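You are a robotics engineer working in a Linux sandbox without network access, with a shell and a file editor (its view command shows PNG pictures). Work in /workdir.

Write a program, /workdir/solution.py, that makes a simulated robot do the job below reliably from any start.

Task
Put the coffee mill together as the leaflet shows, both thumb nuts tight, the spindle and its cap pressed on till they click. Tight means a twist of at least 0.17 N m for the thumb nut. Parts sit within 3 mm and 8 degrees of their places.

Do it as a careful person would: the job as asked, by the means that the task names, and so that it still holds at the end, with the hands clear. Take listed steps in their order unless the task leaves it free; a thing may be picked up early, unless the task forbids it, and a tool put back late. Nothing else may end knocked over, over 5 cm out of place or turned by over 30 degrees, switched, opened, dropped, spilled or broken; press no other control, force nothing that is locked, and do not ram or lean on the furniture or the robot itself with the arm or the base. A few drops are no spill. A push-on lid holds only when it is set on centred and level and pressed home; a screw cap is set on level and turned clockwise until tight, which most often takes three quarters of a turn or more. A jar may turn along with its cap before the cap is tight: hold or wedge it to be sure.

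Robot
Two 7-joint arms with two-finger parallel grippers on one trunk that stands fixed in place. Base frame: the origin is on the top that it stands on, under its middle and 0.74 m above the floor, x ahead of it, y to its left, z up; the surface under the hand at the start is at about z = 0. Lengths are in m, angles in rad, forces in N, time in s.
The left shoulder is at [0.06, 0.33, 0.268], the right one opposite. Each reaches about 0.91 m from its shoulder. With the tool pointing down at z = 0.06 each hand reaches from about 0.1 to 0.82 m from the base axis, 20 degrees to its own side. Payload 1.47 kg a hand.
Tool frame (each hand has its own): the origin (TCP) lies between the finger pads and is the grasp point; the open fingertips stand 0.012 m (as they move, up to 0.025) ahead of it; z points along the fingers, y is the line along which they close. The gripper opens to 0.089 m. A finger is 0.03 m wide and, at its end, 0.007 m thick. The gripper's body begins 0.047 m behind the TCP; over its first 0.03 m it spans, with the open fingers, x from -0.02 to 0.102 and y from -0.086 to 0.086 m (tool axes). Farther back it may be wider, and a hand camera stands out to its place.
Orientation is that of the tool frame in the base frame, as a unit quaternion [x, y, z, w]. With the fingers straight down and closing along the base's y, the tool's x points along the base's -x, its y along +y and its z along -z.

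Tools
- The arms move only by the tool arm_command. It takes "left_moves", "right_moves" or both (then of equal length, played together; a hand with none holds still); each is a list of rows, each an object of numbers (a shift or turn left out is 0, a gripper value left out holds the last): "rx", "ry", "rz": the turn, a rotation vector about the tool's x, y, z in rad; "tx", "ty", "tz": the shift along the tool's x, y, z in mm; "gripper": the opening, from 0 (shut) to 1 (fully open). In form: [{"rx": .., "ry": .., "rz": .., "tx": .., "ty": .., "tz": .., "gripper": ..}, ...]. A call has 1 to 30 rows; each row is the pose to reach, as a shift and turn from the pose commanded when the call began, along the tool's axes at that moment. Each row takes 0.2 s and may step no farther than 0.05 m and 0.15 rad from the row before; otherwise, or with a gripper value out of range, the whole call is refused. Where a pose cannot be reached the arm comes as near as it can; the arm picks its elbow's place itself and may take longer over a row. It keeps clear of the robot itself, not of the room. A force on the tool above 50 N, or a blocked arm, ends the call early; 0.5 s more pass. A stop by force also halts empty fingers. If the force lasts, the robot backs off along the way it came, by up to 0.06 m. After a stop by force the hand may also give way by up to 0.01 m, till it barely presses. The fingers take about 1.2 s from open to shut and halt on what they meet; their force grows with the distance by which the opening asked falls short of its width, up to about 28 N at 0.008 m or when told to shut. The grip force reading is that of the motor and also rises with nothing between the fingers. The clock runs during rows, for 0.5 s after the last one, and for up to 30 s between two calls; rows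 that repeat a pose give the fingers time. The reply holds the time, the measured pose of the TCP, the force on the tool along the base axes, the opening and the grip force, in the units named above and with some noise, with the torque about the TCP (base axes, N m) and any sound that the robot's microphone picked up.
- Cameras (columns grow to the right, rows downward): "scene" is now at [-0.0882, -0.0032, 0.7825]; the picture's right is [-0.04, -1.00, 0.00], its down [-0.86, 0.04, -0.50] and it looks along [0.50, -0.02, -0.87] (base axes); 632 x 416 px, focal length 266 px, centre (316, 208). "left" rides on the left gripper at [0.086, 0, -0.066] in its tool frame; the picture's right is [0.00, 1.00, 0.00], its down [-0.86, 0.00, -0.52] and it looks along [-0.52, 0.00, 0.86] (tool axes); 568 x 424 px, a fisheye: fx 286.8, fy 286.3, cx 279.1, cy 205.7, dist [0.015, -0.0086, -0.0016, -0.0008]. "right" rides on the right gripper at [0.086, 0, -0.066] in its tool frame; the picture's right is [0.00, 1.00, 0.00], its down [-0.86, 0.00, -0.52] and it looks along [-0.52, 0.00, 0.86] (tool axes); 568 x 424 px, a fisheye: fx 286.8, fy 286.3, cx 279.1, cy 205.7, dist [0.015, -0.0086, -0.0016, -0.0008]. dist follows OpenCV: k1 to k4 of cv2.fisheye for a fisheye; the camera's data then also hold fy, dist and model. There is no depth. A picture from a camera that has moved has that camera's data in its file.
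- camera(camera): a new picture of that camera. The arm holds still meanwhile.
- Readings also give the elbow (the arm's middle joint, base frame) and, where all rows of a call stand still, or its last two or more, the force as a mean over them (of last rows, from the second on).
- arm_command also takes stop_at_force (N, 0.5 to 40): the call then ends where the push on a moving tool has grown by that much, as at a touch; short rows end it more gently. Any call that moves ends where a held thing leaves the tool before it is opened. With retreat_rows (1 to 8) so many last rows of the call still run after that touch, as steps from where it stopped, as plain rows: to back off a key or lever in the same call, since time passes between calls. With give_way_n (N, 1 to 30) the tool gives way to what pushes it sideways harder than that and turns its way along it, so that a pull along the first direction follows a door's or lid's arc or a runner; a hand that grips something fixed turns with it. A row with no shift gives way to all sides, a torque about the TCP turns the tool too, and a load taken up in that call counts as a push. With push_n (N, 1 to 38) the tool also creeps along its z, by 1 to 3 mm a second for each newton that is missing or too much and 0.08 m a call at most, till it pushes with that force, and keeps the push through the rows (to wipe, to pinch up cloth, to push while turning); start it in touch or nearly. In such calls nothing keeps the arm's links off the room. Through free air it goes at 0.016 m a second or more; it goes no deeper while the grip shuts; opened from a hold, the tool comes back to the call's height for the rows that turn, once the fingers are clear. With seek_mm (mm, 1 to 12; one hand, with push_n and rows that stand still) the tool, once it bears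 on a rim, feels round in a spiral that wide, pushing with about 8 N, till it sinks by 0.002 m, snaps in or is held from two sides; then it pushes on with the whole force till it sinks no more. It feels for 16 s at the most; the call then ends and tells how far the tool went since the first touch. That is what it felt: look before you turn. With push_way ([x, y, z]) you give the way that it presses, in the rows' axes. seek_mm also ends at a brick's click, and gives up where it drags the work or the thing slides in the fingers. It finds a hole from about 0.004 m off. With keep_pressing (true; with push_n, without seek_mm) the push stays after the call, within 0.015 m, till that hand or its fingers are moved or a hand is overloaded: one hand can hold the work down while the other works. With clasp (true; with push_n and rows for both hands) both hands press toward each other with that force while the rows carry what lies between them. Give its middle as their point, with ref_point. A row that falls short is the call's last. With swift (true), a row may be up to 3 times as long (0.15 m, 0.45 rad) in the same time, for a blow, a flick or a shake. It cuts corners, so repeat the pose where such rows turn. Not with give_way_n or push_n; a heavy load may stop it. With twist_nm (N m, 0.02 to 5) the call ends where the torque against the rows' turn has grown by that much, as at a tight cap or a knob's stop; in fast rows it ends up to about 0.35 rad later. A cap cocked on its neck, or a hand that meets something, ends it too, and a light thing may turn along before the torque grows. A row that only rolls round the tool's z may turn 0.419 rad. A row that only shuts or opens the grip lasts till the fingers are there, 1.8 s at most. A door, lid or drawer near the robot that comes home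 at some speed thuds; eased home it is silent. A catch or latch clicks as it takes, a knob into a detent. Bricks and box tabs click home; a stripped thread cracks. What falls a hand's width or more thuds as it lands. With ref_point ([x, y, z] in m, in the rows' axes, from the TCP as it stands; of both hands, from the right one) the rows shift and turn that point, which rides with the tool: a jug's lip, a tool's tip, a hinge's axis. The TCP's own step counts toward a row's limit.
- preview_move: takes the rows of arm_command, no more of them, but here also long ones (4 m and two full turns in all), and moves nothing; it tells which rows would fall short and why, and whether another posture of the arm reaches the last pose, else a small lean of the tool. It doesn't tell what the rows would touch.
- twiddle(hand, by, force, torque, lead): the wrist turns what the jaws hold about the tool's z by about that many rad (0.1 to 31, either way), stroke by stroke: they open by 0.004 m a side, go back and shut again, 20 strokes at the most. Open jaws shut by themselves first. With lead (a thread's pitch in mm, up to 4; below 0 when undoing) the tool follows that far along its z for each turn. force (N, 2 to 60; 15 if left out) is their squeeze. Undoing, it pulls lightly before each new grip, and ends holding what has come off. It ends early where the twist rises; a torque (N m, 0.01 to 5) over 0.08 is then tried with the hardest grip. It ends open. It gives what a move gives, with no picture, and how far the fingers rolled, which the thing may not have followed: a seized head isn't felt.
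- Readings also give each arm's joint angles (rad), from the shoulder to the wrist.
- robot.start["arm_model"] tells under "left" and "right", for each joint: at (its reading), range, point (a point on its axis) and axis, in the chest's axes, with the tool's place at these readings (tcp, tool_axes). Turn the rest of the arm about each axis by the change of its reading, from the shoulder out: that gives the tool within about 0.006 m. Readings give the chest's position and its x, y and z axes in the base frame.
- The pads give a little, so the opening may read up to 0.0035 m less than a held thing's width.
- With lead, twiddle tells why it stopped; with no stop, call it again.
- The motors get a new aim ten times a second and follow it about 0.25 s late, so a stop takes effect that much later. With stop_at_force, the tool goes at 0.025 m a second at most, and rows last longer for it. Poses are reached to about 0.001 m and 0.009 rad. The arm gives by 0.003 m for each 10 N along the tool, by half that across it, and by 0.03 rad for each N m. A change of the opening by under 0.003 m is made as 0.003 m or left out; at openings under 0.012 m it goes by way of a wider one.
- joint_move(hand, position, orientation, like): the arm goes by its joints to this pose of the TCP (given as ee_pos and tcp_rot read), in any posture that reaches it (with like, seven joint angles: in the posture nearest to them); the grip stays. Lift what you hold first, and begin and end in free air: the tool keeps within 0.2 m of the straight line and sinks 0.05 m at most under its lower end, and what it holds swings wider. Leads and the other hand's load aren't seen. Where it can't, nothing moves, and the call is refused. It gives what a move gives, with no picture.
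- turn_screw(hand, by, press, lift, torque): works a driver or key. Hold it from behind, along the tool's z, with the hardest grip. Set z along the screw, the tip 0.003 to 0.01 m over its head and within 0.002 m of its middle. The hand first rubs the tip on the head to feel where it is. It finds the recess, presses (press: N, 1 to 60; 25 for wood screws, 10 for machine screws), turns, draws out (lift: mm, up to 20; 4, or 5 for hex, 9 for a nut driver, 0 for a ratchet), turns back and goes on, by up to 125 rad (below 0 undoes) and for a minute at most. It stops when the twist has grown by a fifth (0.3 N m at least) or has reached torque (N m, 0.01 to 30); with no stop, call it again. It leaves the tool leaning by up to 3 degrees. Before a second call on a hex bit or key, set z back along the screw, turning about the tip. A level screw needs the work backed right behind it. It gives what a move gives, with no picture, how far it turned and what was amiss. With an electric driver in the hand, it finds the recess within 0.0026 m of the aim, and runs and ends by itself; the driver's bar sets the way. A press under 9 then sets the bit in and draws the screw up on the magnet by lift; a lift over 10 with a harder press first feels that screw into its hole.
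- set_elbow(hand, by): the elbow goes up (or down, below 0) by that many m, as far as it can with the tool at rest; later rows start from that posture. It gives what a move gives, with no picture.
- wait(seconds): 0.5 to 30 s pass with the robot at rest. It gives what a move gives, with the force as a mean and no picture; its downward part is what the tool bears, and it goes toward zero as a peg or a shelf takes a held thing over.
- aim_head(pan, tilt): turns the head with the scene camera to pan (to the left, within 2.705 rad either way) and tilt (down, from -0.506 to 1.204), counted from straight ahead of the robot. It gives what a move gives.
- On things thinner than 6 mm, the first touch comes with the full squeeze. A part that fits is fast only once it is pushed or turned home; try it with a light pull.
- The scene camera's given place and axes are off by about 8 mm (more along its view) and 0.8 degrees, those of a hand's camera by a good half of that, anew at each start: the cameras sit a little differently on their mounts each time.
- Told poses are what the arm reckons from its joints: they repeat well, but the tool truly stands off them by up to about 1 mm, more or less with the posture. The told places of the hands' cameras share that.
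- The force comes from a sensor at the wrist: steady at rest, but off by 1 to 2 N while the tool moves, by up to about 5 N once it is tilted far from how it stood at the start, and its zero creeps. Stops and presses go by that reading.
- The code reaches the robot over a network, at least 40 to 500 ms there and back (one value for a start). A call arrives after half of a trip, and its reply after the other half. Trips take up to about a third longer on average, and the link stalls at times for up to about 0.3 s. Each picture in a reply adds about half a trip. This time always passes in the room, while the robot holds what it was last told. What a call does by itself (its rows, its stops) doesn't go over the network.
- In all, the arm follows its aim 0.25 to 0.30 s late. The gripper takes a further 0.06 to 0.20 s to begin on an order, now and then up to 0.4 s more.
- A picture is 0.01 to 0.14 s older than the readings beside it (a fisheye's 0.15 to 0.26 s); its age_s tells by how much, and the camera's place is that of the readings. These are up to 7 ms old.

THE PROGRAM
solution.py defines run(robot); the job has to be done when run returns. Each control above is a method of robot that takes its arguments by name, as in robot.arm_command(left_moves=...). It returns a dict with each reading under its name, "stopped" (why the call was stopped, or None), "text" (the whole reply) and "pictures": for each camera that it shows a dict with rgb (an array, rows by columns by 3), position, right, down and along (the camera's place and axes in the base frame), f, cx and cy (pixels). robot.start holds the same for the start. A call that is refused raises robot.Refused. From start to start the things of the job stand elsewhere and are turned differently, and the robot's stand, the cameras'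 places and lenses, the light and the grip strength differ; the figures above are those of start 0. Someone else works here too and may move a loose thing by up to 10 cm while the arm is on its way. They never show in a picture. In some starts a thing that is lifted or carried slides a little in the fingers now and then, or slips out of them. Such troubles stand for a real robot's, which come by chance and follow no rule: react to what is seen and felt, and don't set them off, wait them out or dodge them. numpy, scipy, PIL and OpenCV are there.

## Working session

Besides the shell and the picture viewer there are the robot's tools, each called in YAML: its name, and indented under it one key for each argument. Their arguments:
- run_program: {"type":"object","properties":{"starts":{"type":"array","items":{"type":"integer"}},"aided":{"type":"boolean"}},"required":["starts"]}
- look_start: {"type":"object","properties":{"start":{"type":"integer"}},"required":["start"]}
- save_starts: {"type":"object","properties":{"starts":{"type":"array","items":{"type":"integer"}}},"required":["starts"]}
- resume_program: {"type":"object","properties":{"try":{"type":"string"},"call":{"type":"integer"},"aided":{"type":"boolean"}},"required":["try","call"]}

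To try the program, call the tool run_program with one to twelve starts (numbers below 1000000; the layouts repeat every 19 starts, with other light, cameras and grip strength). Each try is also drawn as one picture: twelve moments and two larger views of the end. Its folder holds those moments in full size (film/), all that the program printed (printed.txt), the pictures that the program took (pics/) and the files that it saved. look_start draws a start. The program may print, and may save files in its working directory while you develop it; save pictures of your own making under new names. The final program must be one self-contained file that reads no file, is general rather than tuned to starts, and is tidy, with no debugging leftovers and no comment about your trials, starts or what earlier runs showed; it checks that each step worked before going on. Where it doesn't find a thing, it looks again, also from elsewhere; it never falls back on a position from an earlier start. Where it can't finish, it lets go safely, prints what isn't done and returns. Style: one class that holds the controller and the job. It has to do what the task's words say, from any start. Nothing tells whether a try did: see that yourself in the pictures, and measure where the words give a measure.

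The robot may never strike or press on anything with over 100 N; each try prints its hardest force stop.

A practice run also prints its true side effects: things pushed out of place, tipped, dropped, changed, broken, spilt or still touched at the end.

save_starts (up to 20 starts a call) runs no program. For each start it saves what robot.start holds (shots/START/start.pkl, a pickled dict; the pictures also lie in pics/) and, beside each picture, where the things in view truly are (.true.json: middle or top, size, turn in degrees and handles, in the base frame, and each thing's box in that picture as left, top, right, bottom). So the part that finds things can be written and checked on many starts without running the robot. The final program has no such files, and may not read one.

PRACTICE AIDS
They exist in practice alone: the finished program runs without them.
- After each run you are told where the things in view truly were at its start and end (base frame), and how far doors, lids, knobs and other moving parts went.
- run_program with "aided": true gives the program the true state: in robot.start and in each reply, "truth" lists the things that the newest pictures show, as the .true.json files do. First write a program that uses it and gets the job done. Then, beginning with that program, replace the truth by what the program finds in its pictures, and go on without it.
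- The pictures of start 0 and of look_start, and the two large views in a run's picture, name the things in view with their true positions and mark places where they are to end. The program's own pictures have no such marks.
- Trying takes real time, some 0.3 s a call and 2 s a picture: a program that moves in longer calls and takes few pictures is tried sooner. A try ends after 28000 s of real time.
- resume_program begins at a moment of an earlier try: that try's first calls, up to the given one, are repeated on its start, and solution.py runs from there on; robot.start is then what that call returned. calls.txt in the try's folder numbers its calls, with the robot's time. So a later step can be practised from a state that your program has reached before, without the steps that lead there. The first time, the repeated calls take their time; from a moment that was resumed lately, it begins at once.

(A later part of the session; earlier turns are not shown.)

```bash
cd /workdir && cat src/g_motion.py
```

```text
class Trouble(Exception):
    """A step did not go as it should."""


class NoWay(Trouble):
    """The arm cannot get there."""


class MillAssembler:
    """Drives the robot and puts the coffee mill together."""

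    def __init__(self, robot):
        self.robot = robot
        self.now = robot.start
        self.mount = dict.fromkeys(HANDS, MOUNT)
        self.wood = {}
        self.chance = np.random.default_rng(0)
        self.room = FLOOR
        self.fixtures = []
        self.boards = []
        self.stands = []
        self.unseen = slabs([((-100, 900), (-900, 900), (0, 150))])
        self.barred = []
        self.case = None
        self.case_in_doubt = False
        self.loose = []
        self.last_seen = {}
        self.doubts = []
        self.vain_searches = Counter()
        self.set_aside = set()
        self.built = {}
        self.held = dict.fromkeys(HANDS)
        self.busy = HANDS[0]
        self.snapped = False

    # ------------------------------------------------------------ readings and plain moves

    def call(self, control, **arguments):
        """Uses a control, and heeds what was heard and whether a held part is still there."""
        try:
            reply = getattr(self.robot, control)(**arguments)
        except self.robot.Refused as refusal:
            raise NoWay(str(refusal)) from None
        if "left_ee_pos" not in reply:
            return reply
        self.now, heard = reply, str(reply.get("heard"))
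        self.snapped |= "snap" in heard or "click" in heard
        if "pop" in heard:
            self.snapped = False
            for name in {"spindle", "cap"} & set(self.built):
                self.built[name].home = False
        for hand, part in self.held.items():
            if part and (self.opening(hand) < part.grip.width - 5 or "left the tool" in str(reply["stopped"])):
                self.held[hand] = None
                self.last_seen[part.kind] = self.tool(hand)[:3, 3]
                self.set_fingers(hand, part.grip.width + 4)
                raise Trouble("the " + part.kind + " slipped out of the fingers")
        return reply

    def tool(self, hand):
        return pose(1000 * np.array(self.now[hand + "_ee_pos"]),
                    Rotation.from_quat(self.now[hand + "_tcp_rot"]).as_matrix())

    def joints(self, hand):
        return np.array(self.now[hand + "_joint angles"])

    def opening(self, hand):
        return 1000 * self.now[hand + "_opening"]

    def force(self, hand):
        return np.array(self.now[hand + "_ft_force"])

    def is_at(self, hand, goal, within=3.0):
        step = step_between(self.tool(hand), goal)
        return length(step[:3]) < within and length(step[3:]) < 0.03

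    def follow(self, hand, poses, **options):
        """Moves through poses, one to a row where they are near enough; tells whether it got to the last."""
        way = [self.tool(hand)]
        for T in poses:
            step = step_between(way[-1], T)
            count = int(max(length(step[:3]) / 40, length(step[3:]) / 0.12)) + 1
            way += [nudged(way[-1], step * (k + 1) / count) for k in range(count)]
        for first in range(1, len(way), 30):
            stretch = way[first:first + 30]
            rows = [dict(zip(("tx", "ty", "tz", "rx", "ry", "rz"), step_between(self.tool(hand), T).tolist()))
                    for T in stretch]
            reply = self.call("arm_command", **{hand + "_moves": rows}, **options)
            if "out of reach" in reply["text"] and not self.is_at(hand, stretch[-1], 1.8):
                self.barred.append((hand, stretch[-1]))
            if reply["stopped"] or not self.is_at(hand, stretch[-1], 5):
                return False
        return True

    def glide(self, hand, goal, pace=35.0, **options):
        """Moves straight to goal by pace millimetres a row."""
        return self.follow(hand, line(self.tool(hand), goal, pace)[1:], **options)

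    def lift(self, hand, by, pace=20.0, **options):
        return self.glide(hand, shifted(self.tool(hand), by * EZ), pace, **options)

    def set_fingers(self, hand, opening):
        self.call("arm_command", **{hand + "_moves": [{"gripper": float(np.clip(opening / WIDEST, 0, 1))}]})

    # ------------------------------------------------------------ ways through the room

    def mill(self, without=()):
        """The case and the parts on it, as obstacles."""
        if self.case is None:
            return []
        return [moved(part_body("case"), self.case)] + [
            moved(part_body(part.kind), self.case @ part.pose)
            for name, part in self.built.items() if name not in without]

    def loose_bodies(self, without=()):
        return [moved(part_body(p.kind), p.pose) for p in self.loose if not any(p is w for w in without)]

    def things(self, without=()):
        """All that stands on the table."""
        return [*self.fixtures, *FRAME, *self.mill(), *self.loose_bodies(without)]

    def obstacles(self, hand, without=(), parked=True):
        """What a hand has to keep off, with the other arm at its rest or else where it now is."""
        other = other_hand(hand)
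        tools, balls, radii = arm_frames(other, rest_joints(other) if parked else self.joints(other))
        balls = [*zip(balls[0], radii + 25), *((apply(tools[0], at), 75) for at in ((0, 0, -45), (50, 0, -95)))]
        arm = body([tube((-r, r), r, "robot", frame=pose(at)) for at, r in balls], 60)
        return [*self.room, *self.unseen, *self.fixtures, *KEEP_OFF[hand], *self.mill(), arm,
                *self.loose_bodies(without)]

    def arm_is_clear(self, hand, joints, obstacles):
        """Which rows of joint angles keep the arm off the obstacles and off its own foot."""
        _, balls, radii = arm_frames(hand, joints)
        own = KEEP_OFF[hand][0]
        clear = np.all(depth_in_any(own.solids, balls[:, 4:]) < -radii[4:], 1)
        low, high = balls.min((0, 1)) - 90, balls.max((0, 1)) + 90
        for o in obstacles:
            if o is not own and np.all(o.low < high) and np.all(o.high > low):
                clear &= np.all(depth_in_any(o.solids, balls) < -radii - 8, 1)
        return clear

    def is_barred(self, hand, T):
        """Whether the hand has lately failed to get to a pose like this."""
        return any(h == hand and length(step_between(B, T) / np.repeat([60, 0.4], 3)) < 1 for h, B in self.barred)

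    def posture(self, hand, poses, obstacles):
        """The best joint angles at the first pose from which the arm can go on through the others.

        Gives them with their awkwardness, or None.
        """
        later = cost = None
        for T in poses[::-1]:
            q = [] if self.is_barred(hand, T) else postures(hand, T)
            q = q[self.arm_is_clear(hand, q, obstacles)] if len(q) else q
            if not len(q):
                return None
            tight = np.maximum(0, 0.45 - np.minimum(q - JOINT_LOW, JOINT_HIGH - q))
            own = 0.5 * q[:, 2] ** 2 + 0.25 * q[:, 4] ** 2 + 12 * (tight ** 2).sum(1) + 1.5 * (q[:, 5] < 0)
            own = own / len(poses)
            if later is not None:
                change = length(q[:, None] - later)
                own += np.min(np.where(change < 1.3, 0.3 * change ** 2 + cost, np.inf), 1)
            later, cost = q, own
        best = np.argmin(cost + 0.02 * length(later - self.joints(hand)))
        return Record(joints=later[best], cost=cost[best]) if np.isfinite(cost[best]) else None

    def load(self, hand):
        """The hand and what it holds, as one body in the tool's frame."""
        own, part = hand_body(round(self.opening(hand))), self.held[hand]
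        return joined(own, moved(part_body(part.kind), part.hold)) if part else own

    def swing_is_clear(self, hand, start, end, obstacles, gap=15):
        """Whether a swing of the joints keeps clear, and keeps near the straight way as joint_move demands."""
        way = np.linspace(start, end, int(np.abs(end - start).max() / 0.08) + 3)
        tools = arm_frames(hand, way)[0]
        places = tools[:, :3, 3]
        stray = length(places[:, None] - np.linspace(places[0], places[-1], 20)).min(1).max()
        return (stray < 190 and places[:, 2].min() > places[[0, -1], 2].min() - 45
                and self.arm_is_clear(hand, way[1:], obstacles).all()
                and clearance(self.load(hand), tools, obstacles, gap) >= gap)

    def swing_to(self, hand, goal, joints):
        """Moves by the joints, and tells whether the robot would. An arm that meets something goes back."""
        def stopped(T, like):
            return self.call("joint_move", hand=hand, position=(T[:3, 3] / 1000).tolist(), like=like.tolist(),
                             orientation=Rotation.from_matrix(T[:3, :3]).as_quat().tolist())["stopped"]

        before = self.tool(hand), self.joints(hand)
        try:
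            if not stopped(goal, joints):
                return True
        except NoWay:
            return False
        self.barred.append((hand, goal))
        stopped(*before)
        raise Trouble("the arm met something on its way")

    def route(self, hand, start, end, obstacles, tries):
        """Joint angles to swing through from start to end: straight, or by a waypoint drawn by chance."""
        if not tries:
            return [end] if self.swing_is_clear(hand, start, end, obstacles) else None
        for spread in np.linspace(0.3, 1.5, tries):
            middle = start + self.chance.uniform(0.15, 0.85) * (end - start)
            T = arm_frames(hand, middle)[0][0]
            by = spread * self.chance.normal(size=4)
            at = np.minimum(T[:3, 3] + [80 * by[0] + 30, 70 * by[1], 60 * abs(by[2])], [900, 900, 520])
            via = postures(hand, pose(at, turn(0.7 * by[3] * EZ) @ T[:3, :3]))
            via = via[self.arm_is_clear(hand, via, obstacles)] if len(via) else via
            if len(via):
                via = via[np.argmin(length(via - middle))]
                if (self.swing_is_clear(hand, via, end, obstacles)
                        and self.swing_is_clear(hand, start, via, obstacles)):
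                    return [via, end]
        return None

    def travel(self, hand, goal, then=()):
        """Takes the hand over everything to goal, in a posture that also suits the poses after it."""
        self.park(other_hand(hand))
        self.busy = hand
        if not (self.cross(hand, goal, then) or self.cross(hand, rest_pose(hand)) and self.cross(hand, goal, then)):
            self.barred.append((hand, goal))
            raise NoWay("no way for the arm")

    def cross(self, hand, goal, then=()):
        """Rises no more than it must, swings across and comes down."""
        obstacles, load = self.obstacles(hand, parked=False), self.load(hand)
        for tries, height in itertools.product((0, 14), (0, 100, 140, 180, 220, 260, 300, 350)):
            here, joints = self.tool(hand), self.joints(hand)
            end = way_out(load, goal, height, obstacles)
            start = None if end is None else way_out(load, here, height, obstacles)
            plan = start is not None and self.posture(hand, [*line(end, goal, 80)[:-1], goal, *then], obstacles)
            if not plan:
                continue
            risen = joints[None] if self.is_at(hand, start) else np.r_[postures(hand, start), [joints + 1]]
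            stops = self.route(hand, risen[np.argmin(length(risen - joints))], plan.joints, obstacles, tries)
            if not stops:
                continue
            if not self.is_at(hand, start):
                self.glide(hand, start)
                if not self.swing_is_clear(hand, self.joints(hand), stops[0], obstacles, 8):
                    continue
            if (all(self.swing_to(hand, arm_frames(hand, via)[0][0], via) for via in stops[:-1])
                    and self.swing_to(hand, end, plan.joints)):
                return self.is_at(hand, goal) or self.glide(hand, goal)
        return False

    def park(self, hand, height=460):
        rest = rest_pose(hand, height)
        if self.is_at(hand, rest, 10) or self.cross(hand, rest):
            return
        self.rise(hand)
        self.draw_in(hand)
        if not (self.cross(hand, rest) or self.swing_to(hand, rest, rest_joints(hand))):
            raise NoWay("no way for the arm to its rest")

    def rise(self, hand):
        """Takes a hand straight up over the mill's height, as far as nothing is above it."""
        height = self.tool(hand)[2, 3]
        if height < 230:
            self.lift(hand, 230 - height, stop_at_force=15)

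    def draw_in(self, hand):
        """Brings the hand straight toward its shoulder, away from whatever it stands near, and points it down."""
        T = self.tool(hand)
        out = (T[:3, 3] - shoulder(hand)) * [1, 1, 0]
        T[:3, 3] = shoulder(hand) * [1, 1, 0] + 250 * unit(out) + max(T[2, 3], 300) * EZ
        if self.glide(hand, T) and T[2, 2] > -0.95:
            self.glide(hand, pose(T[:3, 3], swing(T[:3, 2], -EZ) @ T[:3, :3]))

    # ------------------------------------------------------------ taking pictures

    def look(self, hand):
        self.call("wait", seconds=0.5)
        view = make_view(self.call("camera", camera=hand)["pictures"][hand], hand)
        view.tool, view.wood = self.tool(hand), self.wood.get(hand)
        view.camera = view.tool @ self.mount[hand]
        view.blinds = placed(gripper(round(self.opening(hand))), view.tool)
        del view.blinds[1:5]
        return view

    def vantage(self, hand, target, distance, heading, slant, apart=(), subject=()):
        """A tool pose from which the camera sees target, as near as may be to the wished direction.

        heading is the side of the target on which the camera stands and slant its angle from
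        straight above; apart lists directions that have been looked from already.
        """
        obstacles, load = self.obstacles(hand), self.load(hand)
        screens = [s for thing in self.things(subject) for s in thing.solids if depth_in(s, target) < -12]
        options = []
        for turned, tipped, far in itertools.product(np.arange(-180, 180, 20) * DEG,
                                                     np.array([0, -15, 15, -30]) * DEG, (1, 1.2, 1.5, 2)):
            way = np.sin(slant + tipped) * level_way(heading + turned) + np.cos(slant + tipped) * EZ
            alike = sum(max(0, 0.7 - angle_between(way, other)) for other in apart)
            cost = 0.5 * abs(turned) + 2 * abs(tipped) + 3 * (far - 1) + 8 * alike
            options.append((cost, way * distance * far, tool_axes(heading + turned, slant + tipped - 31 * DEG)))
        best = None
        for cost, offset, axes in sorted(options, key=lambda o: o[0]):
            if best and cost > best[0]:
                break
            T = pose(target + offset - axes @ MOUNT[:3, 3], axes)
            if clearance(load, [T, shifted(T, 40 * EZ), shifted(T, 90 * EZ)], obstacles, 17) < 17:
                continue
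            plan = self.posture(hand, [T], obstacles)
            if plan and not hidden(screens, target[None], target + offset)[0]:
                if best is None or cost + plan.cost < best[0]:
                    best = cost + plan.cost, T

    def look_at(self, hand, target, distance, heading, slant=31 * DEG, earlier=(), subject=()):
        """A view of a point, in a list that is empty if the hand gets to no place to look from."""
        target = np.asarray(target, float)
        apart = [view.camera[:3, 3] - target for view in earlier]
        for _ in range(3):
            T = self.vantage(hand, target, distance, heading, slant, apart, subject)
            if T is None:
                break
            with suppress(NoWay):
                self.travel(hand, T)
                return [self.look(hand)]
        return []
```

```bash
cd /workdir && cat dev_full.py lg.sh t_sl2.py t_pics.py devrun.py; cat src/d_vision.py
```

```text
import os; os.environ['OPENBLAS_NUM_THREADS']='1'
import sys; sys.path.insert(0,'/workdir')
from devrun import *
import contextlib
RESUME=None
STOP=None
DROPS=None
class Stop(Exception): pass
def run(robot):
    rec=Rec(robot); m=rec.m=MillAssembler(rec); t0=time.process_time(); last='ended'
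    work=MillAssembler.work_on
    def hooked(self,name):
        if not self.unseen and name!=rec.tag and not any(self.held.values()):
            rec.tag=name; checkpoint(m,rec,name)
            if name==STOP: raise Stop()
        work(self,name)
    MillAssembler.work_on=hooked
    take=MillAssembler.take; rng=np.random.default_rng(start_no()); todo=list(DROPS or [])
    def dropping(self,part,plan,step):
        take(self,part,plan,step)
        if step in todo:
            todo.remove(step); hand=plan.hand; held=self.held[hand]
            self.lift(hand,rng.uniform(30,90)); self.glide(hand,self.tool(hand)@spin(EY*rng.choice([-1,1])*rng.uniform(10,30)*DEG))
            self.held[hand]=None; self.last_seen[held.kind]=self.tool(hand)[:3,3]; self.set_fingers(hand,held.grip.width+12)
            raise Trouble('TEST DROP of the '+held.kind)
    MillAssembler.take=dropping
    insp=MillAssembler.inspect
    def inspecting(self,part):
        insp(self,part)
        for t in getattr(rec,'latest',[]):
            if NAMES.get(t['name'])==part.kind: print('    TRUE',part.kind,t['centre'],'tilt',t['tilt'],'| believed',[middle_of(p).round(1).tolist() for p in self.loose if p.kind==part.kind])
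    MillAssembler.inspect=inspecting
    with contextlib.redirect_stdout(rec.log):
      try:
        if RESUME: restore(m,'/workdir/runs/'+RESUME)
        else: rec.tag='survey'
        m.assemble()
      except Stop: last='stopped'
      except Exception as e: print(traceback.format_exc()); last=f'FAILED at {rec.tag}: {e!r}'
    rec.log.flush()
    text=open('log.txt').read()
    print(last,'todo',m.to_do()[:1],'cpu',round(time.process_time()-t0),'troubles',text.count('Trouble at'),'pokes',text.count('  poke'),'pops',text.count('pop'),'thuds',text.count('thud'))
    rec.save()
#!/bin/bash
# usage: lg.sh run [from-pattern]
grep -v -E '^[0-9]+ (t=|camera)' runs/$1/log.txt | cut -c1-${W:-170}
from tidy import *
import sys
kinds=sys.argv[1].split(',')
for run in sorted(glob.glob('runs/02[3-6]_*')):
    try: S=load_shots(run)
    except Exception: continue
    m=MillAssembler(Fake(S[0]['now'])); ref=None; tries=0
    for i,p in enumerate(S):
        h=p['hand']; c=p.get('ctx'); H=c and c['held'][h]
        if not H: ref=None; continue
        if kinds!=['all'] and H.kind not in kinds: continue
        v=shot_view(p,c['mount']); v.wood=c['wood'][h]
        if ref is None: ref=v; tries=0; continue
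        tries+=1
        if not hasattr(H.grip,'pivot'): continue
        m.held[h]=Record(kind=H.kind,hold=H.hold,grip=H.grip,exact=H.exact,view=ref,tries=tries); f=io.StringIO()
        with contextlib.redirect_stdout(f): s=m.refit_hold(h,v)
        want=apply(m.held[h].hold,SHAPES[H.kind].middle); old=apply(H.hold,SHAPES[H.kind].middle)
        cs=[apply(inverse(v.tool),1000*np.array(t['centre'])) for t in p['truth'] or [] if NAMES.get(t['name'])==H.kind]
        cs=[x for x in cs if length(x-old)<40]
        if cs and (s or length((cs[0]-old)[[0,2]])>2.5 or len(sys.argv)>2): print(run[5:],i,H.kind,H.grip.lean,tries,'SLID' if s else '    ',f.getvalue().split()[-2:],'before',(cs[0]-old).round(1),'after',(cs[0]-want).round(1),flush=True)
import sys,cv2,numpy as np,glob
run=sys.argv[1]; ims=[]
for n in sys.argv[2:]:
    f=glob.glob(f'runs/{run}/pics/{int(n):03d}_*.png')[0]; im=cv2.imread(f); im=cv2.resize(im,(568,424))
    im=(255*(im/255.)**0.7).astype(np.uint8); cv2.putText(im,f.split('/')[-1],(5,20),0,.7,(0,255,255),2); ims.append(im)
while len(ims)%3: ims.append(0*ims[0])
cv2.imwrite('v/a.png',np.vstack([np.hstack(ims[i:i+3]) for i in range(0,len(ims),3)]))
from lib import *
import traceback
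class Rec:
    """wraps a robot: logs calls, keeps pictures with the readings"""
    def __init__(s,robot): s._r=robot; s.start=robot.start; s.Refused=robot.Refused; s.last=robot.start; s.shots=[]; s.n=0; s.truth={}; s.log=open('log.txt','w'); s.tag=''; s._t(robot.start)
    def _t(s,r):
        if r.get('truth'): s.latest=r['truth']
    def __getattr__(s,name):
        def f(**k):
            try: r=getattr(s._r,name)(**k)
            except s.Refused as e:
                print('REFUSED',name,str(e)[:200],file=s.log,flush=True); raise
            s.n+=1; s._t(r)
            if 'left_ee_pos' in r: s.last=r
            h=k.get('hand') or k.get('camera') or ('left' if 'left_moves' in k else 'right' if 'right_moves' in k else None)
            if name=='camera':
                p=dict(r['pictures'][k['camera']]); p.update(hand=k['camera'],now={a:b for a,b in s.last.items() if a not in('pictures','text','truth')},truth=r.get('truth'),n=s.n,tag=s.tag)
                p['png']=cv2.imencode('.png',p.pop('rgb'))[1]
                s.shots.append(p); print(s.n,'camera',h,'shot',len(s.shots)-1,file=s.log,flush=True)
                m=s.__dict__.get('m')
                if m is not None and h!='scene':
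                    import copy
                    p['ctx']=copy.deepcopy(dict(held={a:b and Record(**{**vars(b),'view':None}) for a,b in m.held.items()},case=m.case,built=m.built,mount=m.mount,wood=m.wood))
                    if m.held[h] and r.get('truth'):
                        k=m.held[h].kind; T=m.tool(h); want=apply(m.held[h].hold,SHAPES[k].middle)
                        for t in r['truth']:
                            c=apply(inverse(T),1000*np.array(t['centre']))
                            if NAMES.get(t['name'])==k and length(c-want)<40: print('    TRUE hold',k,c-want,'tilt',t['tilt'],round(angle_between((T@m.held[h].hold)[:3,2],EZ)/DEG,1),'SLID' if length((c-want)[[0,2]])>2.5 else '',file=s.log,flush=True)
            elif name!='wait' and h:
                ex=[l for l in r['text'].split('\n') if not l.startswith(('left_','right_','chest','head','time_s','right joints','left joints'))]
                opt={a:b for a,b in k.items() if not a.endswith('_moves') and a not in('hand','position','orientation','like')}
                if h+'_moves' in k: opt['rows']=len(k[h+'_moves']); opt['last']={a:round(b,2) for a,b in k[h+'_moves'][-1].items() if abs(b)>.005 or a=='gripper'}
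                if 'left_ee_pos' in r: print(s.n,f"t={r['time_s']}",name,h,opt,'p',np.round(np.array(r[h+'_ee_pos'])*1000,1).tolist(),'F',r[h+'_ft_force'],'M',r[h+'_moment'],'o',round(r[h+'_opening']*1000,1),'g',r[h+'_gripper_force'],' '.join(ex)[:400],file=s.log,flush=True)
                else: print(s.n,name,h,r['text'][:300],file=s.log,flush=True)
            return r
        return f
    def save(s):
        pickle.dump(s.shots,open('shots.pkl','wb'))
def load_shots(path):
    S=pickle.load(open(path+'/shots.pkl','rb'))
    for p in S:
        if 'png' in p: p['rgb']=cv2.imdecode(p['png'],1)
    return S
def shot_view(p,mount=None):
    h=p['hand']; v=make_view(p,h)
    if h=='scene': v.camera=v.told; return v
    n=p['now']; v.tool=pose(1000*np.array(n[h+'_ee_pos']),Rotation.from_quat(n[h+'_tcp_rot']).as_matrix())
    v.camera=v.tool@(MOUNT if mount is None else mount[h]); v.blinds=placed(gripper(round(1000*n[h+'_opening'])),v.tool); del v.blinds[1:5]
    return v
class Fake:
    class Refused(Exception): pass
    def __init__(s,st): s.start=st
LAY=pickle.load(open('/workdir/layouts.pkl','rb'))
def lay(s,name): return [t for t in LAY[s%19] if NAMES.get(t['name'],t['name'])==name]
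def truth_part(t):
    n=NAMES[t['name']]
    return Record(kind=n,pose=truth_pose(t),tilt=t['tilt'],views=[])
def truth_world(m,s):
    L=LAY[s%19]
    m.loose=[truth_part(t) for t in L if t['name'] in NAMES and 'case' not in t['name']]
    g=lambda k:[p for p in m.loose if p.kind==k][0].pose
    R=turn(EZ*heading_of(g('bridge')[:3,0])); A=pose(g('bridge')[:3,3]*[1,1,0]-R@[-45,80,0],R)
    a=heading_of(g('spindle')[:3,3]-g('washer')[:3,3])-np.arctan2(150,85); R=turn(EZ*a); B=pose(g('spindle')[:3,3]*[1,1,0]-R@[80,80,0],R)
    m.fixtures+=[moved(part_body('crank board'),A),moved(part_body('burr board'),B)]; m.unseen=[]; m.boards=[A,B]
def checkpoint(m,rec,name):
    st={k:v for k,v in vars(m).items() if k not in('robot','now')}
    st['loose']=[Record(**{**vars(p),'views':[],'sure':p.sure and p.level}) for p in m.loose]
    pickle.dump(st,open(f'state_{name.replace(" ","_")}.pkl','wb')); print('--- checkpoint',name,'after call',rec.n,'t',m.now['time_s'],file=rec.log,flush=True)
def restore(m,path): vars(m).update(pickle.load(open(path,'rb')))
def start_no():
    import os,re; return int(re.search(r'start(\d+)',os.getcwd()).group(1))
def fix_opening(m,s):
    if m.case[:3,0]@truth_pose(lay(s,'case')[0])[:3,0]<0: m.case=m.case@spin(EZ*np.pi)
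# ---------------------------------------------------------------- pictures

EDGE_SCALE = 10000


def make_view(picture, hand):
    """A picture with its lens, its told place and its field of edge directions."""
    rgb = picture["rgb"].astype(np.float32)
    smooth = cv2.GaussianBlur(rgb, (0, 0), 0.7)
    tone = np.log(smooth + 14)
    gx = cv2.Scharr(tone, -1, 1, 0) / 32
    gy = cv2.Scharr(tone, -1, 0, 1) / 32
    xx, yy, xy = (gx * gx).mean(2), (gy * gy).mean(2), (gx * gy).mean(2)
    floor = 0.022 ** 2 + 2 * np.median(xx + yy)
    axes = Rotation.from_matrix(np.c_[picture["right"], picture["down"], picture["along"]])
    edges = np.dstack([xx - yy, 2 * xy]) / (xx + yy + floor)[..., None]
    return Record(hand=hand, rgb=smooth, floor=floor, fields={0: np.int16(EDGE_SCALE * edges)},
                  told=pose(1000 * np.asarray(picture["position"]), axes.as_matrix()),
                  focal=np.array([picture["f"], picture.get("fy", picture["f"])]),
                  centre=np.array([picture["cx"], picture["cy"]]), dist=picture.get("dist"),
                  blinds=[])


def recamera(view, error):
    return Record(**{**vars(view), "camera": view.camera @ error})


def project(view, points):
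    c = (points - view.camera[:3, 3]) @ view.camera[:3, :3]
    radius = np.hypot(c[..., 0], c[..., 1]) + 1e-9
    angle = np.arctan2(radius, c[..., 2])
    if view.dist is None:
        spread = np.tan(np.minimum(angle, 1.4))
    else:
        spread = angle * np.polyval([*view.dist[::-1], 1], np.minimum(angle, 1.4) ** 2)
    return c[..., :2] * (spread / radius)[..., None] * view.focal + view.centre


def in_picture(view, pixels, margin=4):
    size = np.array(view.rgb.shape[1::-1])
    inside = np.all((pixels > margin) & (pixels < size - 1 - margin), -1)
    return inside if view.dist is None else inside & (length(pixels - view.centre) < 290)


def sample(image, pixels):
    """The image's values at pixels, given as rows of rows."""
    return cv2.remap(image, pixels.astype(np.float32), None, cv2.INTER_LINEAR,
                     borderMode=cv2.BORDER_REPLICATE)


def traces(view, thing, T, others=()):
    """The thing's edges in a view: points, pixels, normals, and how the pixels move with the points."""
    eye = view.camera[:3, 3]
    points, tangents = outline(thing, apply(inverse(T), eye))
    points, tangents = apply(T, points), tangents @ T[:3, :3].T
    pixels = project(view, points)
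    keep = in_picture(view, pixels) & ~hidden([*view.blinds, *others], points, eye)
    keep &= length(np.cross(tangents, unit(points - eye))) > 0.25
    points, tangents, pixels = points[keep], tangents[keep], pixels[keep]
    rates = (project(view, points[:, None] + 0.05 * np.eye(3)) - pixels[:, None]) / 0.05
    along = np.einsum("nk,nkd->nd", tangents, rates)
    normals = unit(along[:, ::-1] * [1, -1])
    return Record(points=points, pixels=pixels, normals=normals, rates=rates,
                  across=np.einsum("nkd,nd->nk", rates, normals))


def grid(reach, step):
    """Level shifts that cover a square or, with two reaches, an oblong."""
    x, y = (np.arange(-int(r / step), int(r / step) + 1) * step for r in np.broadcast_to(reach, 2))
    return np.stack(np.meshgrid(x, y, [0.0]), -1).reshape(-1, 3)


def project_shifted(view, points, shifts):
    """The pixels of points for each shift; for a small thing, from how its middle's surroundings move."""
    middle = points.mean(0)
    if len(shifts) < 20 or length(points - middle).max() > 70:
        return project(view, points + shifts[:, None])
    probes = middle + np.r_[np.zeros((1, 3)), np.eye(3)]
    moves = project(view, probes + shifts[:, None]) - project(view, probes)
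    return project(view, points) + moves[:, :1] + (points - middle) @ (moves[:, 1:] - moves[:, :1])


def agreement(view, thing, T, shifts, blur=0.0):
    """How well the thing's edges lie along those in the view, for each shift of its pose."""
    trace = traces(view, thing, T)
    if len(trace.points) < 8:
        return np.zeros(len(shifts))
    blur = round(2 * blur) / 2
    if blur not in view.fields:
        view.fields[blur] = cv2.GaussianBlur(view.fields[0], (0, 0), blur)
    x, y = trace.normals.T
    found = sample(view.fields[blur], project_shifted(view, trace.points, shifts))
    return (found[..., 0] @ (x * x - y * y) + found[..., 1] @ (2 * x * y)) / (EDGE_SCALE * len(x))


def best_match(views, thing, poses, shifts, blur):
    """The shifted pose, of all those given, that agrees best with the views."""
    scores = np.array([sum((agreement(v, thing, T, shifts, blur) for v in views), -1e-9 * length(shifts))
                       for T in poses])
    i, k = np.unravel_index(np.argmax(scores), scores.shape)
    return shifted(poses[i], shifts[k])


def edge_peaks(view, trace, reach):
    """For each traced point, the offsets along its normal at which edges lie, and their strengths."""
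    steps = np.arange(-reach - 1.5, reach + 1.6, 0.5)
    normals = trace.normals[:, None]
    lines = trace.pixels[:, None] + steps[:, None] * normals
    sideways = normals[..., ::-1] * [1, -1]
    colour = sum(sample(view.rgb, lines + k * sideways) for k in (-1.2, 0, 1.2)) / 3
    change = colour[:, 2:] - colour[:, :-2]
    size = length(change)
    before, here, after = size[:, :-2], size[:, 1:-1], size[:, 2:]
    offsets = steps[2:-2] + np.clip(0.25 * (after - before) / (2 * here - before - after + 1e-6), -0.3, 0.3)
    contrast = np.mean((change / (colour[:, 1:-1] + 14))[:, 1:-1] ** 2, -1)
    strength = contrast / (contrast + view.floor) * ((here >= before) & (here > after))
    best = np.argsort(-strength, 1)[:, :5]
    return np.take_along_axis(offsets, best, 1), np.take_along_axis(strength, best, 1) ** 2


def sliding(by, turning=1e-4):
    """The slack of a thing that can only slide and turn on a level top."""
    return [by, by, 0.01, 1e-4, 1e-4, turning]


def fit(views, thing, T, slack, reach=(6, 3, 2), others=(), pivot=np.eye(4), lens=None):
    """Moves a thing till its edges lie on those in the views.

    slack is how far it may stray from T: three lengths and three angles along the axes of pivot, a
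    frame in the thing. With lens, a like set of six, the common error of the cameras is found too.
    """
    T = prior = T @ pivot
    stiffness = 1 / np.square(np.r_[slack, [1e-6] * 6 if lens is None else lens])
    error, support, count = np.eye(4), 0.0, 0
    for span in reach:
        rows, offsets, strengths = [], [], []
        for view in views:
            view = recamera(view, error)
            trace = traces(view, thing, T @ inverse(pivot), others)
            if len(trace.points):
                pulls = [(trace.across @ F[:3, :3], apply(inverse(F), trace.points)) for F in (T, view.camera)]
                own, eye = (np.c_[a, np.cross(p, a)] for a, p in pulls)
                rows.append(np.c_[own, -eye])
                peaks = edge_peaks(view, trace, span)
                offsets.append(peaks[0])
                strengths.append(peaks[1])
        if not rows:
            break
        J, offsets, strengths = map(np.concatenate, (rows, offsets, strengths))
        strayed = np.r_[step_between(prior, T), step_between(np.eye(4), error)]
        step = np.zeros(12)
        for width in np.geomspace(0.6 * span, max(0.2 * span, 0.55), 8):
            misses = offsets - (J @ step)[:, None]
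            odds = strengths * np.exp(-0.5 * (misses / width) ** 2)
            weights = odds / (odds.sum(1, keepdims=True) + 0.15)
            trust = weights.sum(1) / (3 * width) ** 2
            H = (J.T * trust) @ J + np.diag(stiffness)
            pull = J.T @ (weights * misses).sum(1) / (3 * width) ** 2
            step += np.linalg.solve(H, pull - stiffness * (strayed + step))
        T, error = nudged(T, step[:6]), nudged(error, step[6:])
        support, count = float(odds.max(1).mean()), len(J)
    return Record(pose=T @ inverse(pivot), support=support, count=count, error=error)
```

```bash
cd /workdir && cp -r src src_bak7 && for s in 52 59; do echo == $s; grep -n -E 'checkpoint|Trouble' runs/030_start$s/log.txt | cut -c1-160; done
```

```text
== 52
54:--- checkpoint drawer after call 66 t 127.6
71:Trouble at 196 s, with the drawer: something is in the way of the drawer.
91:Trouble at 233 s, with the drawer: something is in the way of the drawer.
110:Trouble at 267 s, with the drawer: something is in the way of the drawer.
128:Trouble at 310 s, with the drawer: no way for the arm.
162:Trouble at 381 s, with the drawer: the drawer slipped out of the fingers.
225:--- checkpoint spindle after call 222 t 484.8
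296:Trouble at 558 s, with the spindle: the spindle would not go on.
319:Trouble at 582 s, with the spindle: the spindle would not go on.
339:Trouble at 600 s, with the spindle: the spindle would not go on.
391:--- checkpoint cone after call 343 t 669.3
405:Trouble at 690 s, with the cone: the cone slipped out of the fingers.
448:--- checkpoint ring after call 393 t 763.6
465:Trouble at 816 s, with the ring: the ring is no longer where it was.
511:--- checkpoint spring after call 450 t 916.9
544:--- checkpoint washer after call 475 t 962.1
578:--- checkpoint hopper after call 501 t 1004.3
605:--- checkpoint bridge after call 522 t 1042.3
633:--- checkpoint first nut after call 544 t 1075.9
679:--- checkpoint second nut after call 581 t 1269.5
749:--- checkpoint collar after call 640 t 1558.3
788:--- checkpoint crank after call 673 t 1609.0
816:--- checkpoint cap after call 695 t 1642.7
851:--- checkpoint grip after call 721 t 1683.6
== 59
58:--- checkpoint drawer after call 70 t 123.2
125:--- checkpoint spindle after call 128 t 257.4
152:Trouble at 294 s, with the spindle: the spindle would not go on.
165:Trouble at 312 s, with the spindle: the spindle would not go on.
178:Trouble at 331 s, with the spindle: the spindle would not go on.
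236:--- checkpoint cone after call 214 t 423.9
264:--- checkpoint ring after call 236 t 462.2
292:--- checkpoint spring after call 258 t 507.8
328:--- checkpoint washer after call 289 t 553.7
356:--- checkpoint hopper after call 311 t 589.4
386:--- checkpoint bridge after call 335 t 630.6
414:--- checkpoint first nut after call 357 t 667.4
459:--- checkpoint second nut after call 393 t 853.8
528:--- checkpoint collar after call 451 t 1115.6
568:--- checkpoint crank after call 484 t 1165.2
607:--- checkpoint cap after call 517 t 1216.2
645:--- checkpoint grip after call 545 t 1260.0
```

```bash
cd /workdir && awk '/checkpoint spindle/{f=1} /checkpoint cone/{f=0} f' runs/030_start59/log.txt | grep -v -E 'joint_move|camera' | cut -c1-230 | head -120
```

```text
--- checkpoint spindle after call 128 t 257.4
  plan spindle | spindle spindle left 0 81.5 0.4
129 t=259.9 arm_command left {'rows': 1, 'last': {'gripper': 0.25}} p [310.0, 324.7, 460.0] F [0.2, 0.1, 0.1] M [-0.01, 0.02, 0.01] o 22.1 g 0.1 
132 t=268.4 arm_command left {'rows': 1, 'last': {'tx': 0.26, 'ty': 0.71, 'tz': 27.83}} p [460.0, 116.5, 152.2] F [-0.3, -0.1, -0.1] M [0.01, -0.04, 0.0] o 22.1 g 0.1 
  located spindle [-0.5   1.01 -0.  ] 0.67 0.65
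135 t=270.6 arm_command left {'rows': 1, 'last': {'tx': 0.73, 'ty': 0.36, 'tz': 25.53, 'ry': 0.01}} p [460.9, 117.0, 126.5] F [0.4, -0.3, -0.3] M [0.04, 0.05, 0.0] o 22.1 g 0.0 
136 t=272.6 arm_command left {'stop_at_force': 6, 'rows': 7, 'last': {'tx': -0.71, 'ty': -0.24, 'tz': 29.63}} p [460.0, 116.2, 97.1] F [0.2, -0.1, 0.0] M [0.02, 0.02, 0.0] o 22.1 g 0.0 
137 t=273.8 arm_command left {'rows': 1, 'last': {'gripper': 0.0}} p [460.0, 116.2, 97.1] F [-0.1, -0.1, 0.1] M [0.01, -0.02, 0.0] o 7.9 g 24.7 
  grasp off [-0.38 -0.41 -0.23] opening 7.9 8
    TRUE hold spindle [-1.63  0.31 -0.26] tilt 0 0.2 
140 t=276.5 arm_command left {'rows': 4, 'last': {'tx': 0.15, 'ty': -0.02, 'tz': -55.0}} p [460.2, 116.8, 151.8] F [0.5, 0.0, -0.7] M [0.0, 0.06, 0.0] o 7.9 g 24.7 
141 t=277.9 arm_command left {'rows': 1, 'last': {'tx': 0.08, 'ty': -0.01, 'tz': -28.2}} p [460.6, 116.4, 180.5] F [0.3, 0.0, -0.7] M [0.0, 0.04, 0.0] o 7.9 g 24.7 
    TRUE hold spindle [ 0.4  -0.88 -0.35] tilt 0 0.0 
  case [ 0.14  0.44 -0.12] 0.45
  in hand [ 0.12 -0.54 -0.03 -0.02  0.  ] [-1.05 -0.5   0.78 -0.03 -0.  ] 0.0 0.03
145 t=285.3 arm_command left {'stop_at_force': 5, 'rows': 3, 'last': {'tx': -0.27, 'ty': 0.29, 'tz': 12.49}} p [295.6, -49.9, 167.1] F [0.1, -0.1, -0.8] M [0.02, 0.0, 0.0] o 7.9 g 25.2 
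146 t=288.6 arm_command left {'stop_at_force': 3.0, 'rows': 13, 'last': {'tx': 0.28, 'ty': -0.62, 'tz': 21.3}} p [294.8, -50.5, 150.2] F [0.1, 0.0, 0.5] M [0.01, 0.01, -0.01] o 7.9 g 24.5 stopped in row 13 (left hand): the force o
  poke [0. 0.] [-0.68  0.3 ] 1.1 [ 0.09 -0.04  0.5 ] False
147 t=292.0 arm_command left {'stop_at_force': 18, 'rows': 14, 'last': {'tz': 11.2}} p [296.2, -51.9, 146.8] F [-1.3, 4.0, 14.3] M [0.34, 0.17, 0.01] o 7.9 g 25.3 
  pressed 18 False [-1.3  4.  14.3]
148 t=293.6 arm_command left {'rows': 4, 'last': {'tx': -0.02, 'ty': 0.13, 'tz': -32.71}} p [295.4, -50.4, 171.6] F [0.1, -0.1, -0.5] M [0.02, -0.01, 0.0] o 7.9 g 25.3 
Trouble at 294 s, with the spindle: the spindle would not go on.
149 t=296.6 arm_command left {'stop_at_force': 15, 'rows': 3, 'last': {'tz': -58.4}} p [295.1, -50.8, 230.4] F [0.3, 0.1, -0.6] M [0.0, 0.04, 0.0] o 7.9 g 24.4 
    TRUE hold spindle [-1.33  0.3  -3.86] tilt 0 0.0 SLID
  case [0.47 0.2  0.07] 0.43
  in hand [-1.19 -0.38  0.09  0.27  0.  ] [-15.95   0.09  -8.82  12.18   0.  ] 0.07 0.02
153 t=304.1 arm_command left {'stop_at_force': 5, 'rows': 3, 'last': {'tx': 0.16, 'ty': 0.98, 'tz': 12.02, 'rz': -0.01}} p [295.2, -51.2, 167.2] F [0.1, -0.1, -0.5] M [0.02, 0.01, 0.01] o 7.9 g 25.1 
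154 t=307.5 arm_command left {'stop_at_force': 3.0, 'rows': 13, 'last': {'tx': 0.25, 'ty': -0.32, 'tz': 21.3}} p [295.3, -50.9, 147.1] F [0.3, -0.1, 0.1] M [0.0, 0.02, 0.0] o 7.9 g 24.8 stopped in row 13 (left hand): the force on 
  poke [0. 0.] [-0.01  0.14] -2.0 [-0.18  0.26  0.1 ] False
155 t=311.0 arm_command left {'stop_at_force': 18, 'rows': 14, 'last': {'tx': 0.01, 'ty': -0.02, 'tz': 11.2}} p [296.0, -52.2, 143.7] F [-3.0, 4.4, 14.3] M [0.27, 0.27, 0.01] o 7.9 g 25.1 
  pressed 18 False [-3.   4.4 14.3]
156 t=312.4 arm_command left {'rows': 4, 'last': {'tx': 0.04, 'ty': -0.14, 'tz': -35.78}} p [295.1, -50.4, 171.7] F [0.2, -0.4, -0.7] M [0.06, 0.0, -0.01] o 7.9 g 25.3 
Trouble at 312 s, with the spindle: the spindle would not go on.
157 t=315.4 arm_command left {'stop_at_force': 15, 'rows': 3, 'last': {'tz': -58.3}} p [295.1, -51.0, 230.7] F [0.3, -0.2, -0.7] M [0.04, 0.03, -0.01] o 7.9 g 24.3 
    TRUE hold spindle [ 0.39 -0.18 -7.13] tilt 0 0.3 SLID
  case [-0.52 -0.25 -0.14] 0.45
  in hand [-0.55 -0.2  -0.04  0.16  0.  ] [-4.19  0.03 -0.25  3.69  0.  ] 0.18 0.06
161 t=322.9 arm_command left {'stop_at_force': 5, 'rows': 3, 'last': {'tx': 0.17, 'ty': 0.25, 'tz': 11.71}} p [295.7, -50.9, 167.3] F [0.2, 0.1, -0.8] M [-0.02, 0.02, 0.0] o 7.9 g 24.8 
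162 t=326.2 arm_command left {'stop_at_force': 3.0, 'rows': 13, 'last': {'tx': 0.32, 'ty': 0.39, 'tz': 21.3, 'rx': -0.01}} p [294.9, -50.9, 146.0] F [0.5, -0.1, -0.4] M [0.0, 0.02, 0.01] o 7.9 g 24.2 
  poke [0. 0.] [-0.36  0.02] -3.1 [ 0.43 -0.27 -0.4 ] False
163 t=329.8 arm_command left {'stop_at_force': 18, 'rows': 15, 'last': {'ty': -0.02, 'tz': 11.2}} p [295.7, -52.0, 143.6] F [-1.5, 3.9, 14.1] M [0.29, 0.16, 0.0] o 7.9 g 25.4 
  pressed 18 False [-1.5  3.9 14.1]
164 t=331.2 arm_command left {'rows': 4, 'last': {'tx': -0.03, 'ty': 0.14, 'tz': -35.89}} p [294.6, -50.7, 171.5] F [0.0, 0.0, -0.7] M [0.0, -0.01, 0.0] o 7.9 g 24.8 
Trouble at 331 s, with the spindle: the spindle would not go on.
165 t=334.2 arm_command left {'stop_at_force': 15, 'rows': 3, 'last': {'tx': -0.02, 'ty': 0.11, 'tz': -58.5}} p [295.0, -50.7, 229.7] F [0.0, -0.1, -0.6] M [0.02, -0.01, 0.0] o 7.9 g 24.8 
167 t=340.9 arm_command left {'rows': 1, 'last': {'tx': -34.68, 'ty': 3.1, 'tz': 0.04}} p [147.3, -155.6, 136.6] F [0.3, 0.0, -0.9] M [0.01, 0.04, 0.01] o 7.9 g 24.4 
168 t=346.2 arm_command left {'stop_at_force': 2.5, 'rows': 22, 'last': {'tx': -0.38, 'ty': -1.4, 'tz': 54.99}} p [146.2, -155.3, 82.5] F [0.1, -0.5, -0.1] M [0.06, 0.02, 0.0] o 7.9 g 24.9 stopped in row 22 (left hand): the force 
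169 t=347.4 arm_command left {'rows': 1, 'last': {'gripper': 0.23}} p [146.2, -155.3, 82.5] F [-0.1, -0.1, -0.1] M [0.02, -0.02, 0.0] o 19.6 g 0.2 
170 t=348.7 arm_command left {'rows': 3, 'last': {'tx': -0.09, 'ty': -0.05, 'tz': -50.0}} p [146.1, -155.3, 132.3] F [0.0, 0.0, -0.1] M [0.0, -0.01, 0.0] o 19.6 g 0.1 
171 t=350.0 arm_command left {'rows': 2, 'last': {'tx': 34.84, 'ty': -2.34, 'tz': -47.76}} p [161.2, -123.6, 179.9] F [0.2, -0.1, 0.0] M [0.01, 0.01, 0.0] o 19.6 g 0.0 
  inspected [('spindle', 0.71, 0), ('spindle', 0.28, 0), ('spindle', 0.71, 0), ('spindle', 0.16, 90)]
    TRUE spindle [0.145, -0.156, 0.055] tilt 0 | believed [[145.7, -156.3, 54.8]]
  plan spindle | spindle spindle left 0 81.5 0.9
183 t=374.1 arm_command left {'rows': 1, 'last': {'gripper': 0.25}} p [309.6, 325.2, 459.6] F [-0.2, 0.1, -0.1] M [0.0, -0.03, 0.0] o 22.8 g 0.0 
186 t=383.3 arm_command left {'rows': 2, 'last': {'tx': -35.01, 'ty': 2.42, 'tz': -0.31}} p [145.4, -156.5, 144.2] F [0.3, 0.1, -0.2] M [-0.02, 0.04, 0.01] o 22.8 g 0.2 
  located spindle [ 0.36  0.76 -0.  ] 0.7 0.71
189 t=385.5 arm_command left {'rows': 1, 'last': {'tx': 0.87, 'ty': -0.25, 'tz': 25.32, 'ry': 0.01}} p [145.8, -156.1, 118.8] F [0.5, -0.6, 0.1] M [0.1, 0.08, 0.01] o 22.8 g 0.0 
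190 t=387.5 arm_command left {'stop_at_force': 6, 'rows': 7, 'last': {'tx': 0.62, 'ty': -0.07, 'tz': 29.93}} p [146.2, -154.6, 88.4] F [0.2, 0.1, -0.2] M [-0.01, 0.03, 0.0] o 22.8 g 0.1 
191 t=389.0 arm_command left {'rows': 1, 'last': {'gripper': 0.0}} p [146.3, -154.6, 88.3] F [0.3, -0.1, 0.0] M [0.02, 0.03, 0.0] o 7.9 g 24.7 
  grasp off [ 0.88 -0.28  0.57] opening 7.9 8
    TRUE hold spindle [-1.07 -0.4  -0.25] tilt 0 0.2 
194 t=391.7 arm_command left {'rows': 4, 'last': {'tx': 0.15, 'ty': -0.04, 'tz': -55.0}} p [145.9, -154.5, 143.9] F [0.4, -0.3, -0.9] M [0.04, 0.05, 0.0] o 7.9 g 25.4 
195 t=393.3 arm_command left {'rows': 2, 'last': {'tx': 34.96, 'ty': -2.39, 'tz': -36.06}} p [162.1, -123.3, 180.0] F [0.3, 0.0, -0.5] M [0.0, 0.04, 0.0] o 7.9 g 24.8 
    TRUE hold spindle [-0.68  0.2  -0.75] tilt 0 0.1 
  case [0.64 0.5  0.12] 0.44
  in hand [-0.58 -0.51  0.18 -0.07  0.  ] [-17.53  -0.04  -8.29  11.89   0.  ] 0.01 -0.16
199 t=397.6 arm_command left {'stop_at_force': 5, 'rows': 3, 'last': {'tx': 0.1, 'ty': 0.45, 'tz': 13.15, 'rz': -0.01}} p [296.4, -50.3, 166.4] F [0.3, 0.4, -0.4] M [-0.05, 0.04, 0.01] o 7.9 g 24.6 
200 t=400.7 arm_command left {'stop_at_force': 3.0, 'rows': 13, 'last': {'tx': 0.18, 'ty': 0.06, 'tz': 21.3}} p [296.1, -50.5, 149.6] F [0.6, 0.1, 0.5] M [0.01, 0.11, 0.0] o 7.9 g 24.9 stopped in row 12 (left hand): the force on t
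  poke [0. 0.] [ 0.51 -0.02] 1.3 [-0.54  0.28  0.5 ] False
201 t=404.1 arm_command left {'stop_at_force': 18, 'rows': 14, 'last': {'tx': -0.06, 'ty': -0.04, 'tz': 11.2}} p [296.7, -51.7, 146.5] F [-3.1, 4.1, 14.1] M [0.29, 0.29, 0.0] o 7.9 g 25.0 
  pressed 18 False [-3.1  4.1 14.1]
202 t=406.2 arm_command left {'rows': 1, 'last': {'gripper': 0.19}} p [296.5, -51.3, 146.7] F [0.3, 0.1, -0.1] M [-0.02, 0.03, 0.0] o 16.8 g 0.1 
203 t=407.6 arm_command left {'rows': 4, 'last': {'tx': 0.21, 'ty': -0.21, 'tz': -65.72}} p [295.7, -49.9, 204.1] F [0.1, 0.2, -0.2] M [-0.03, 0.0, -0.01] o 16.8 g 0.0 
  seated [ 0.13 -0.09  0.08  0.4  -0.  ] 0.65 121
206 t=411.1 arm_command left {'stop_at_force': 15, 'rows': 2, 'last': {'tx': 0.1, 'ty': 0.03, 'tz': -25.7}} p [296.1, -50.1, 230.4] F [0.2, 0.1, -0.1] M [-0.02, 0.01, 0.0] o 16.8 g 0.1 
207 t=412.4 arm_command left {'rows': 1, 'last': {'gripper': 0.0}} p [296.1, -50.1, 230.2] F [0.2, -0.1, -0.2] M [0.02, 0.02, 0.0] o 0.0 g 20.7 
  case [-0.19  0.01 -0.12] 0.45
211 t=416.0 arm_command left {'rows': 3, 'last': {'tx': -0.07, 'ty': -0.08, 'tz': 25.14, 'rz': -0.01}} p [296.1, -50.8, 213.8] F [0.2, -0.1, -0.2] M [0.01, 0.02, 0.0] o 0.0 g 20.3 
212 t=418.9 arm_command left {'stop_at_force': 3.0, 'rows': 13, 'last': {'tx': -0.23, 'ty': -0.26, 'tz': 23.5}} p [295.4, -51.5, 195.3] F [0.3, -0.2, 0.4] M [0.03, 0.03, -0.01] o 0.0 g 19.0 stopped in row 11 (left hand): the force
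213 t=422.9 arm_command left {'stop_at_force': 22, 'rows': 17, 'last': {'tx': 0.01, 'ty': 0.03, 'tz': 12.8}} p [296.6, -53.2, 194.0] F [-2.6, 3.3, 18.5] M [0.16, 0.1, 0.01] o 0.0 g 18.7 heard: snap
  pressed 22 True [-2.6  3.3 18.5]
  on top 0.14122307496575104
214 t=423.9 arm_command left {'rows': 2, 'last': {'tx': -0.17, 'ty': 0.25, 'tz': -30.0}} p [295.5, -51.7, 212.5] F [0.4, -0.1, 0.1] M [0.03, 0.04, 0.0] o 0.0 g 20.5 
```

```bash
cd /workdir && sed -n '225,345p' runs/030_start52/log.txt | grep -v -E 'joint_move|camera' | grep -E 'poke|pressed|TRUE|Trouble|in hand|plan|inspected' | cut -c1-200; grep -h -E '^  pressed' runs/0[23]*/log.txt | awk '{print $2,$3}' | sort | uniq -c
```

```text
  plan spindle | spindle spindle left 0 81.5 0.4
    TRUE hold spindle [ 0.5  -0.01 -0.25] tilt 0 0.2 
    TRUE hold spindle [ 0.55 -0.36  9.65] tilt 1 0.2 SLID
  in hand [ 0.25 -0.22 -0.08  0.01  0.  ] [-25.42  -0.12   1.46  18.04   0.  ] 0.01 0.08
  poke [0. 0.] [0.04 0.46] 11.5 [ 0.09 -0.27 -0.7 ] False
  poke [-0.6 -0.2] [-0.99  0.21] 11.5 [ 0.13 -0.18 -0.3 ] False
  poke [ 0.4 -0.4] [ 0.29 -1.02] 11.4 [-0.18  0.09 -0.8 ] False
  poke [1. 0.] [ 1.15 -0.22] 11.4 [-0.18 -0.35 -0.4 ] False
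  poke [-0.2 -0.4] [-0.69 -0.28] 11.4 [ 0.49  0.08 -0.4 ] False
  poke [0.4 0. ] [ 0.65 -0.53] 11.6 [-0.18 -0.35 -0.3 ] False
  poke [0.8 0.8] [1.26 1.07] 13.8 [-0.1  -0.85 -1.6 ] False
  poke [-0.6 -1. ] [-0.55 -0.46] 11.6 [ 0.14  0.49 -0.6 ] False
  poke [-0.6 -1.2] [-0.61 -1.22] 14.4 [-0.75  0.95 -1.7 ] False
  poke [0.  0.2] [ 0.16 -0.39] 11.5 [-0.35  0.18 -0.7 ] False
  poke [-0.2  0.4] [-0.19  0.24] 11.6 [ 0.44 -0.45 -0.2 ] False
  poke [-0.6  0.6] [-0.32  0.43] 12.7 [ 0.16 -1.21 -1.1 ] False
  poke [ 0.4 -0.2] [ 0.83 -0.4 ] 11.7 [-0.72 -0.3  -0.5 ] False
  poke [ 0.4 -0.2] [ 0.16 -0.61] 11.6 [ 0.22 -0.   -0.7 ] False
  poke [0.4 0. ] [ 0.65 -0.53] 11.6 [ 0.04 -0.58 -0.6 ] False
  poke [0.4 0. ] [ 0.79 -0.49] 11.6 [ 0.13 -0.4  -0.5 ] False
Trouble at 558 s, with the spindle: the spindle would not go on.
    TRUE hold spindle [0.49 0.07 9.83] tilt 0 0.2 SLID
  in hand [-0.3  -0.19  0.03  0.06  0.  ] [  4.95  -0.04 -11.26  -3.09   0.  ] 0.07 -0.14
  poke [0. 0.] [-0.02 -0.09] 11.6 [ 0.18  0.36 -0.4 ] False
  poke [1.2 0. ] [1.5  0.02] 11.5 [-0.31  0.5  -0.7 ] False
  poke [0.6 0.8] [0.57 0.62] 11.6 [ 0.71 -0.37 -0.8 ] False
  poke [ 0.8 -0.8] [ 0.91 -0.69] 14.6 [-0.65  1.58 -2.1 ] False
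  poke [0.2 1.6] [0.32 1.87] 16.6 [ 0.44 -0.45 -1.8 ] False
Trouble at 582 s, with the spindle: the spindle would not go on.
    TRUE hold spindle [ 0.24 -0.   10.73] tilt 0 0.1 SLID
  in hand [-0.31 -0.17  0.15 -0.05 -0.  ] [  4.62  -0.   -11.29  -2.91   0.  ] 0.1 -0.15
  poke [0. 0.] [-0.21  0.28] 11.6 [ 0.33  0.85 -0.5 ] False
  poke [1.2 0. ] [1.54 0.61] 11.6 [-0.62  0.32 -0.7 ] False
  poke [ 0.8 -0.8] [ 0.85 -0.5 ] 14.4 [ 0.48  2.01 -2.  ] False
  poke [0.2 2. ] [0.3  1.93] 17.1 [ 0.17 -0.54 -1.3 ] False
Trouble at 600 s, with the spindle: the spindle would not go on.
     12 12 False
     31 12 True
      5 18 False
     60 18 True
      2 22 False
      4 22 True
      2 32 False
```

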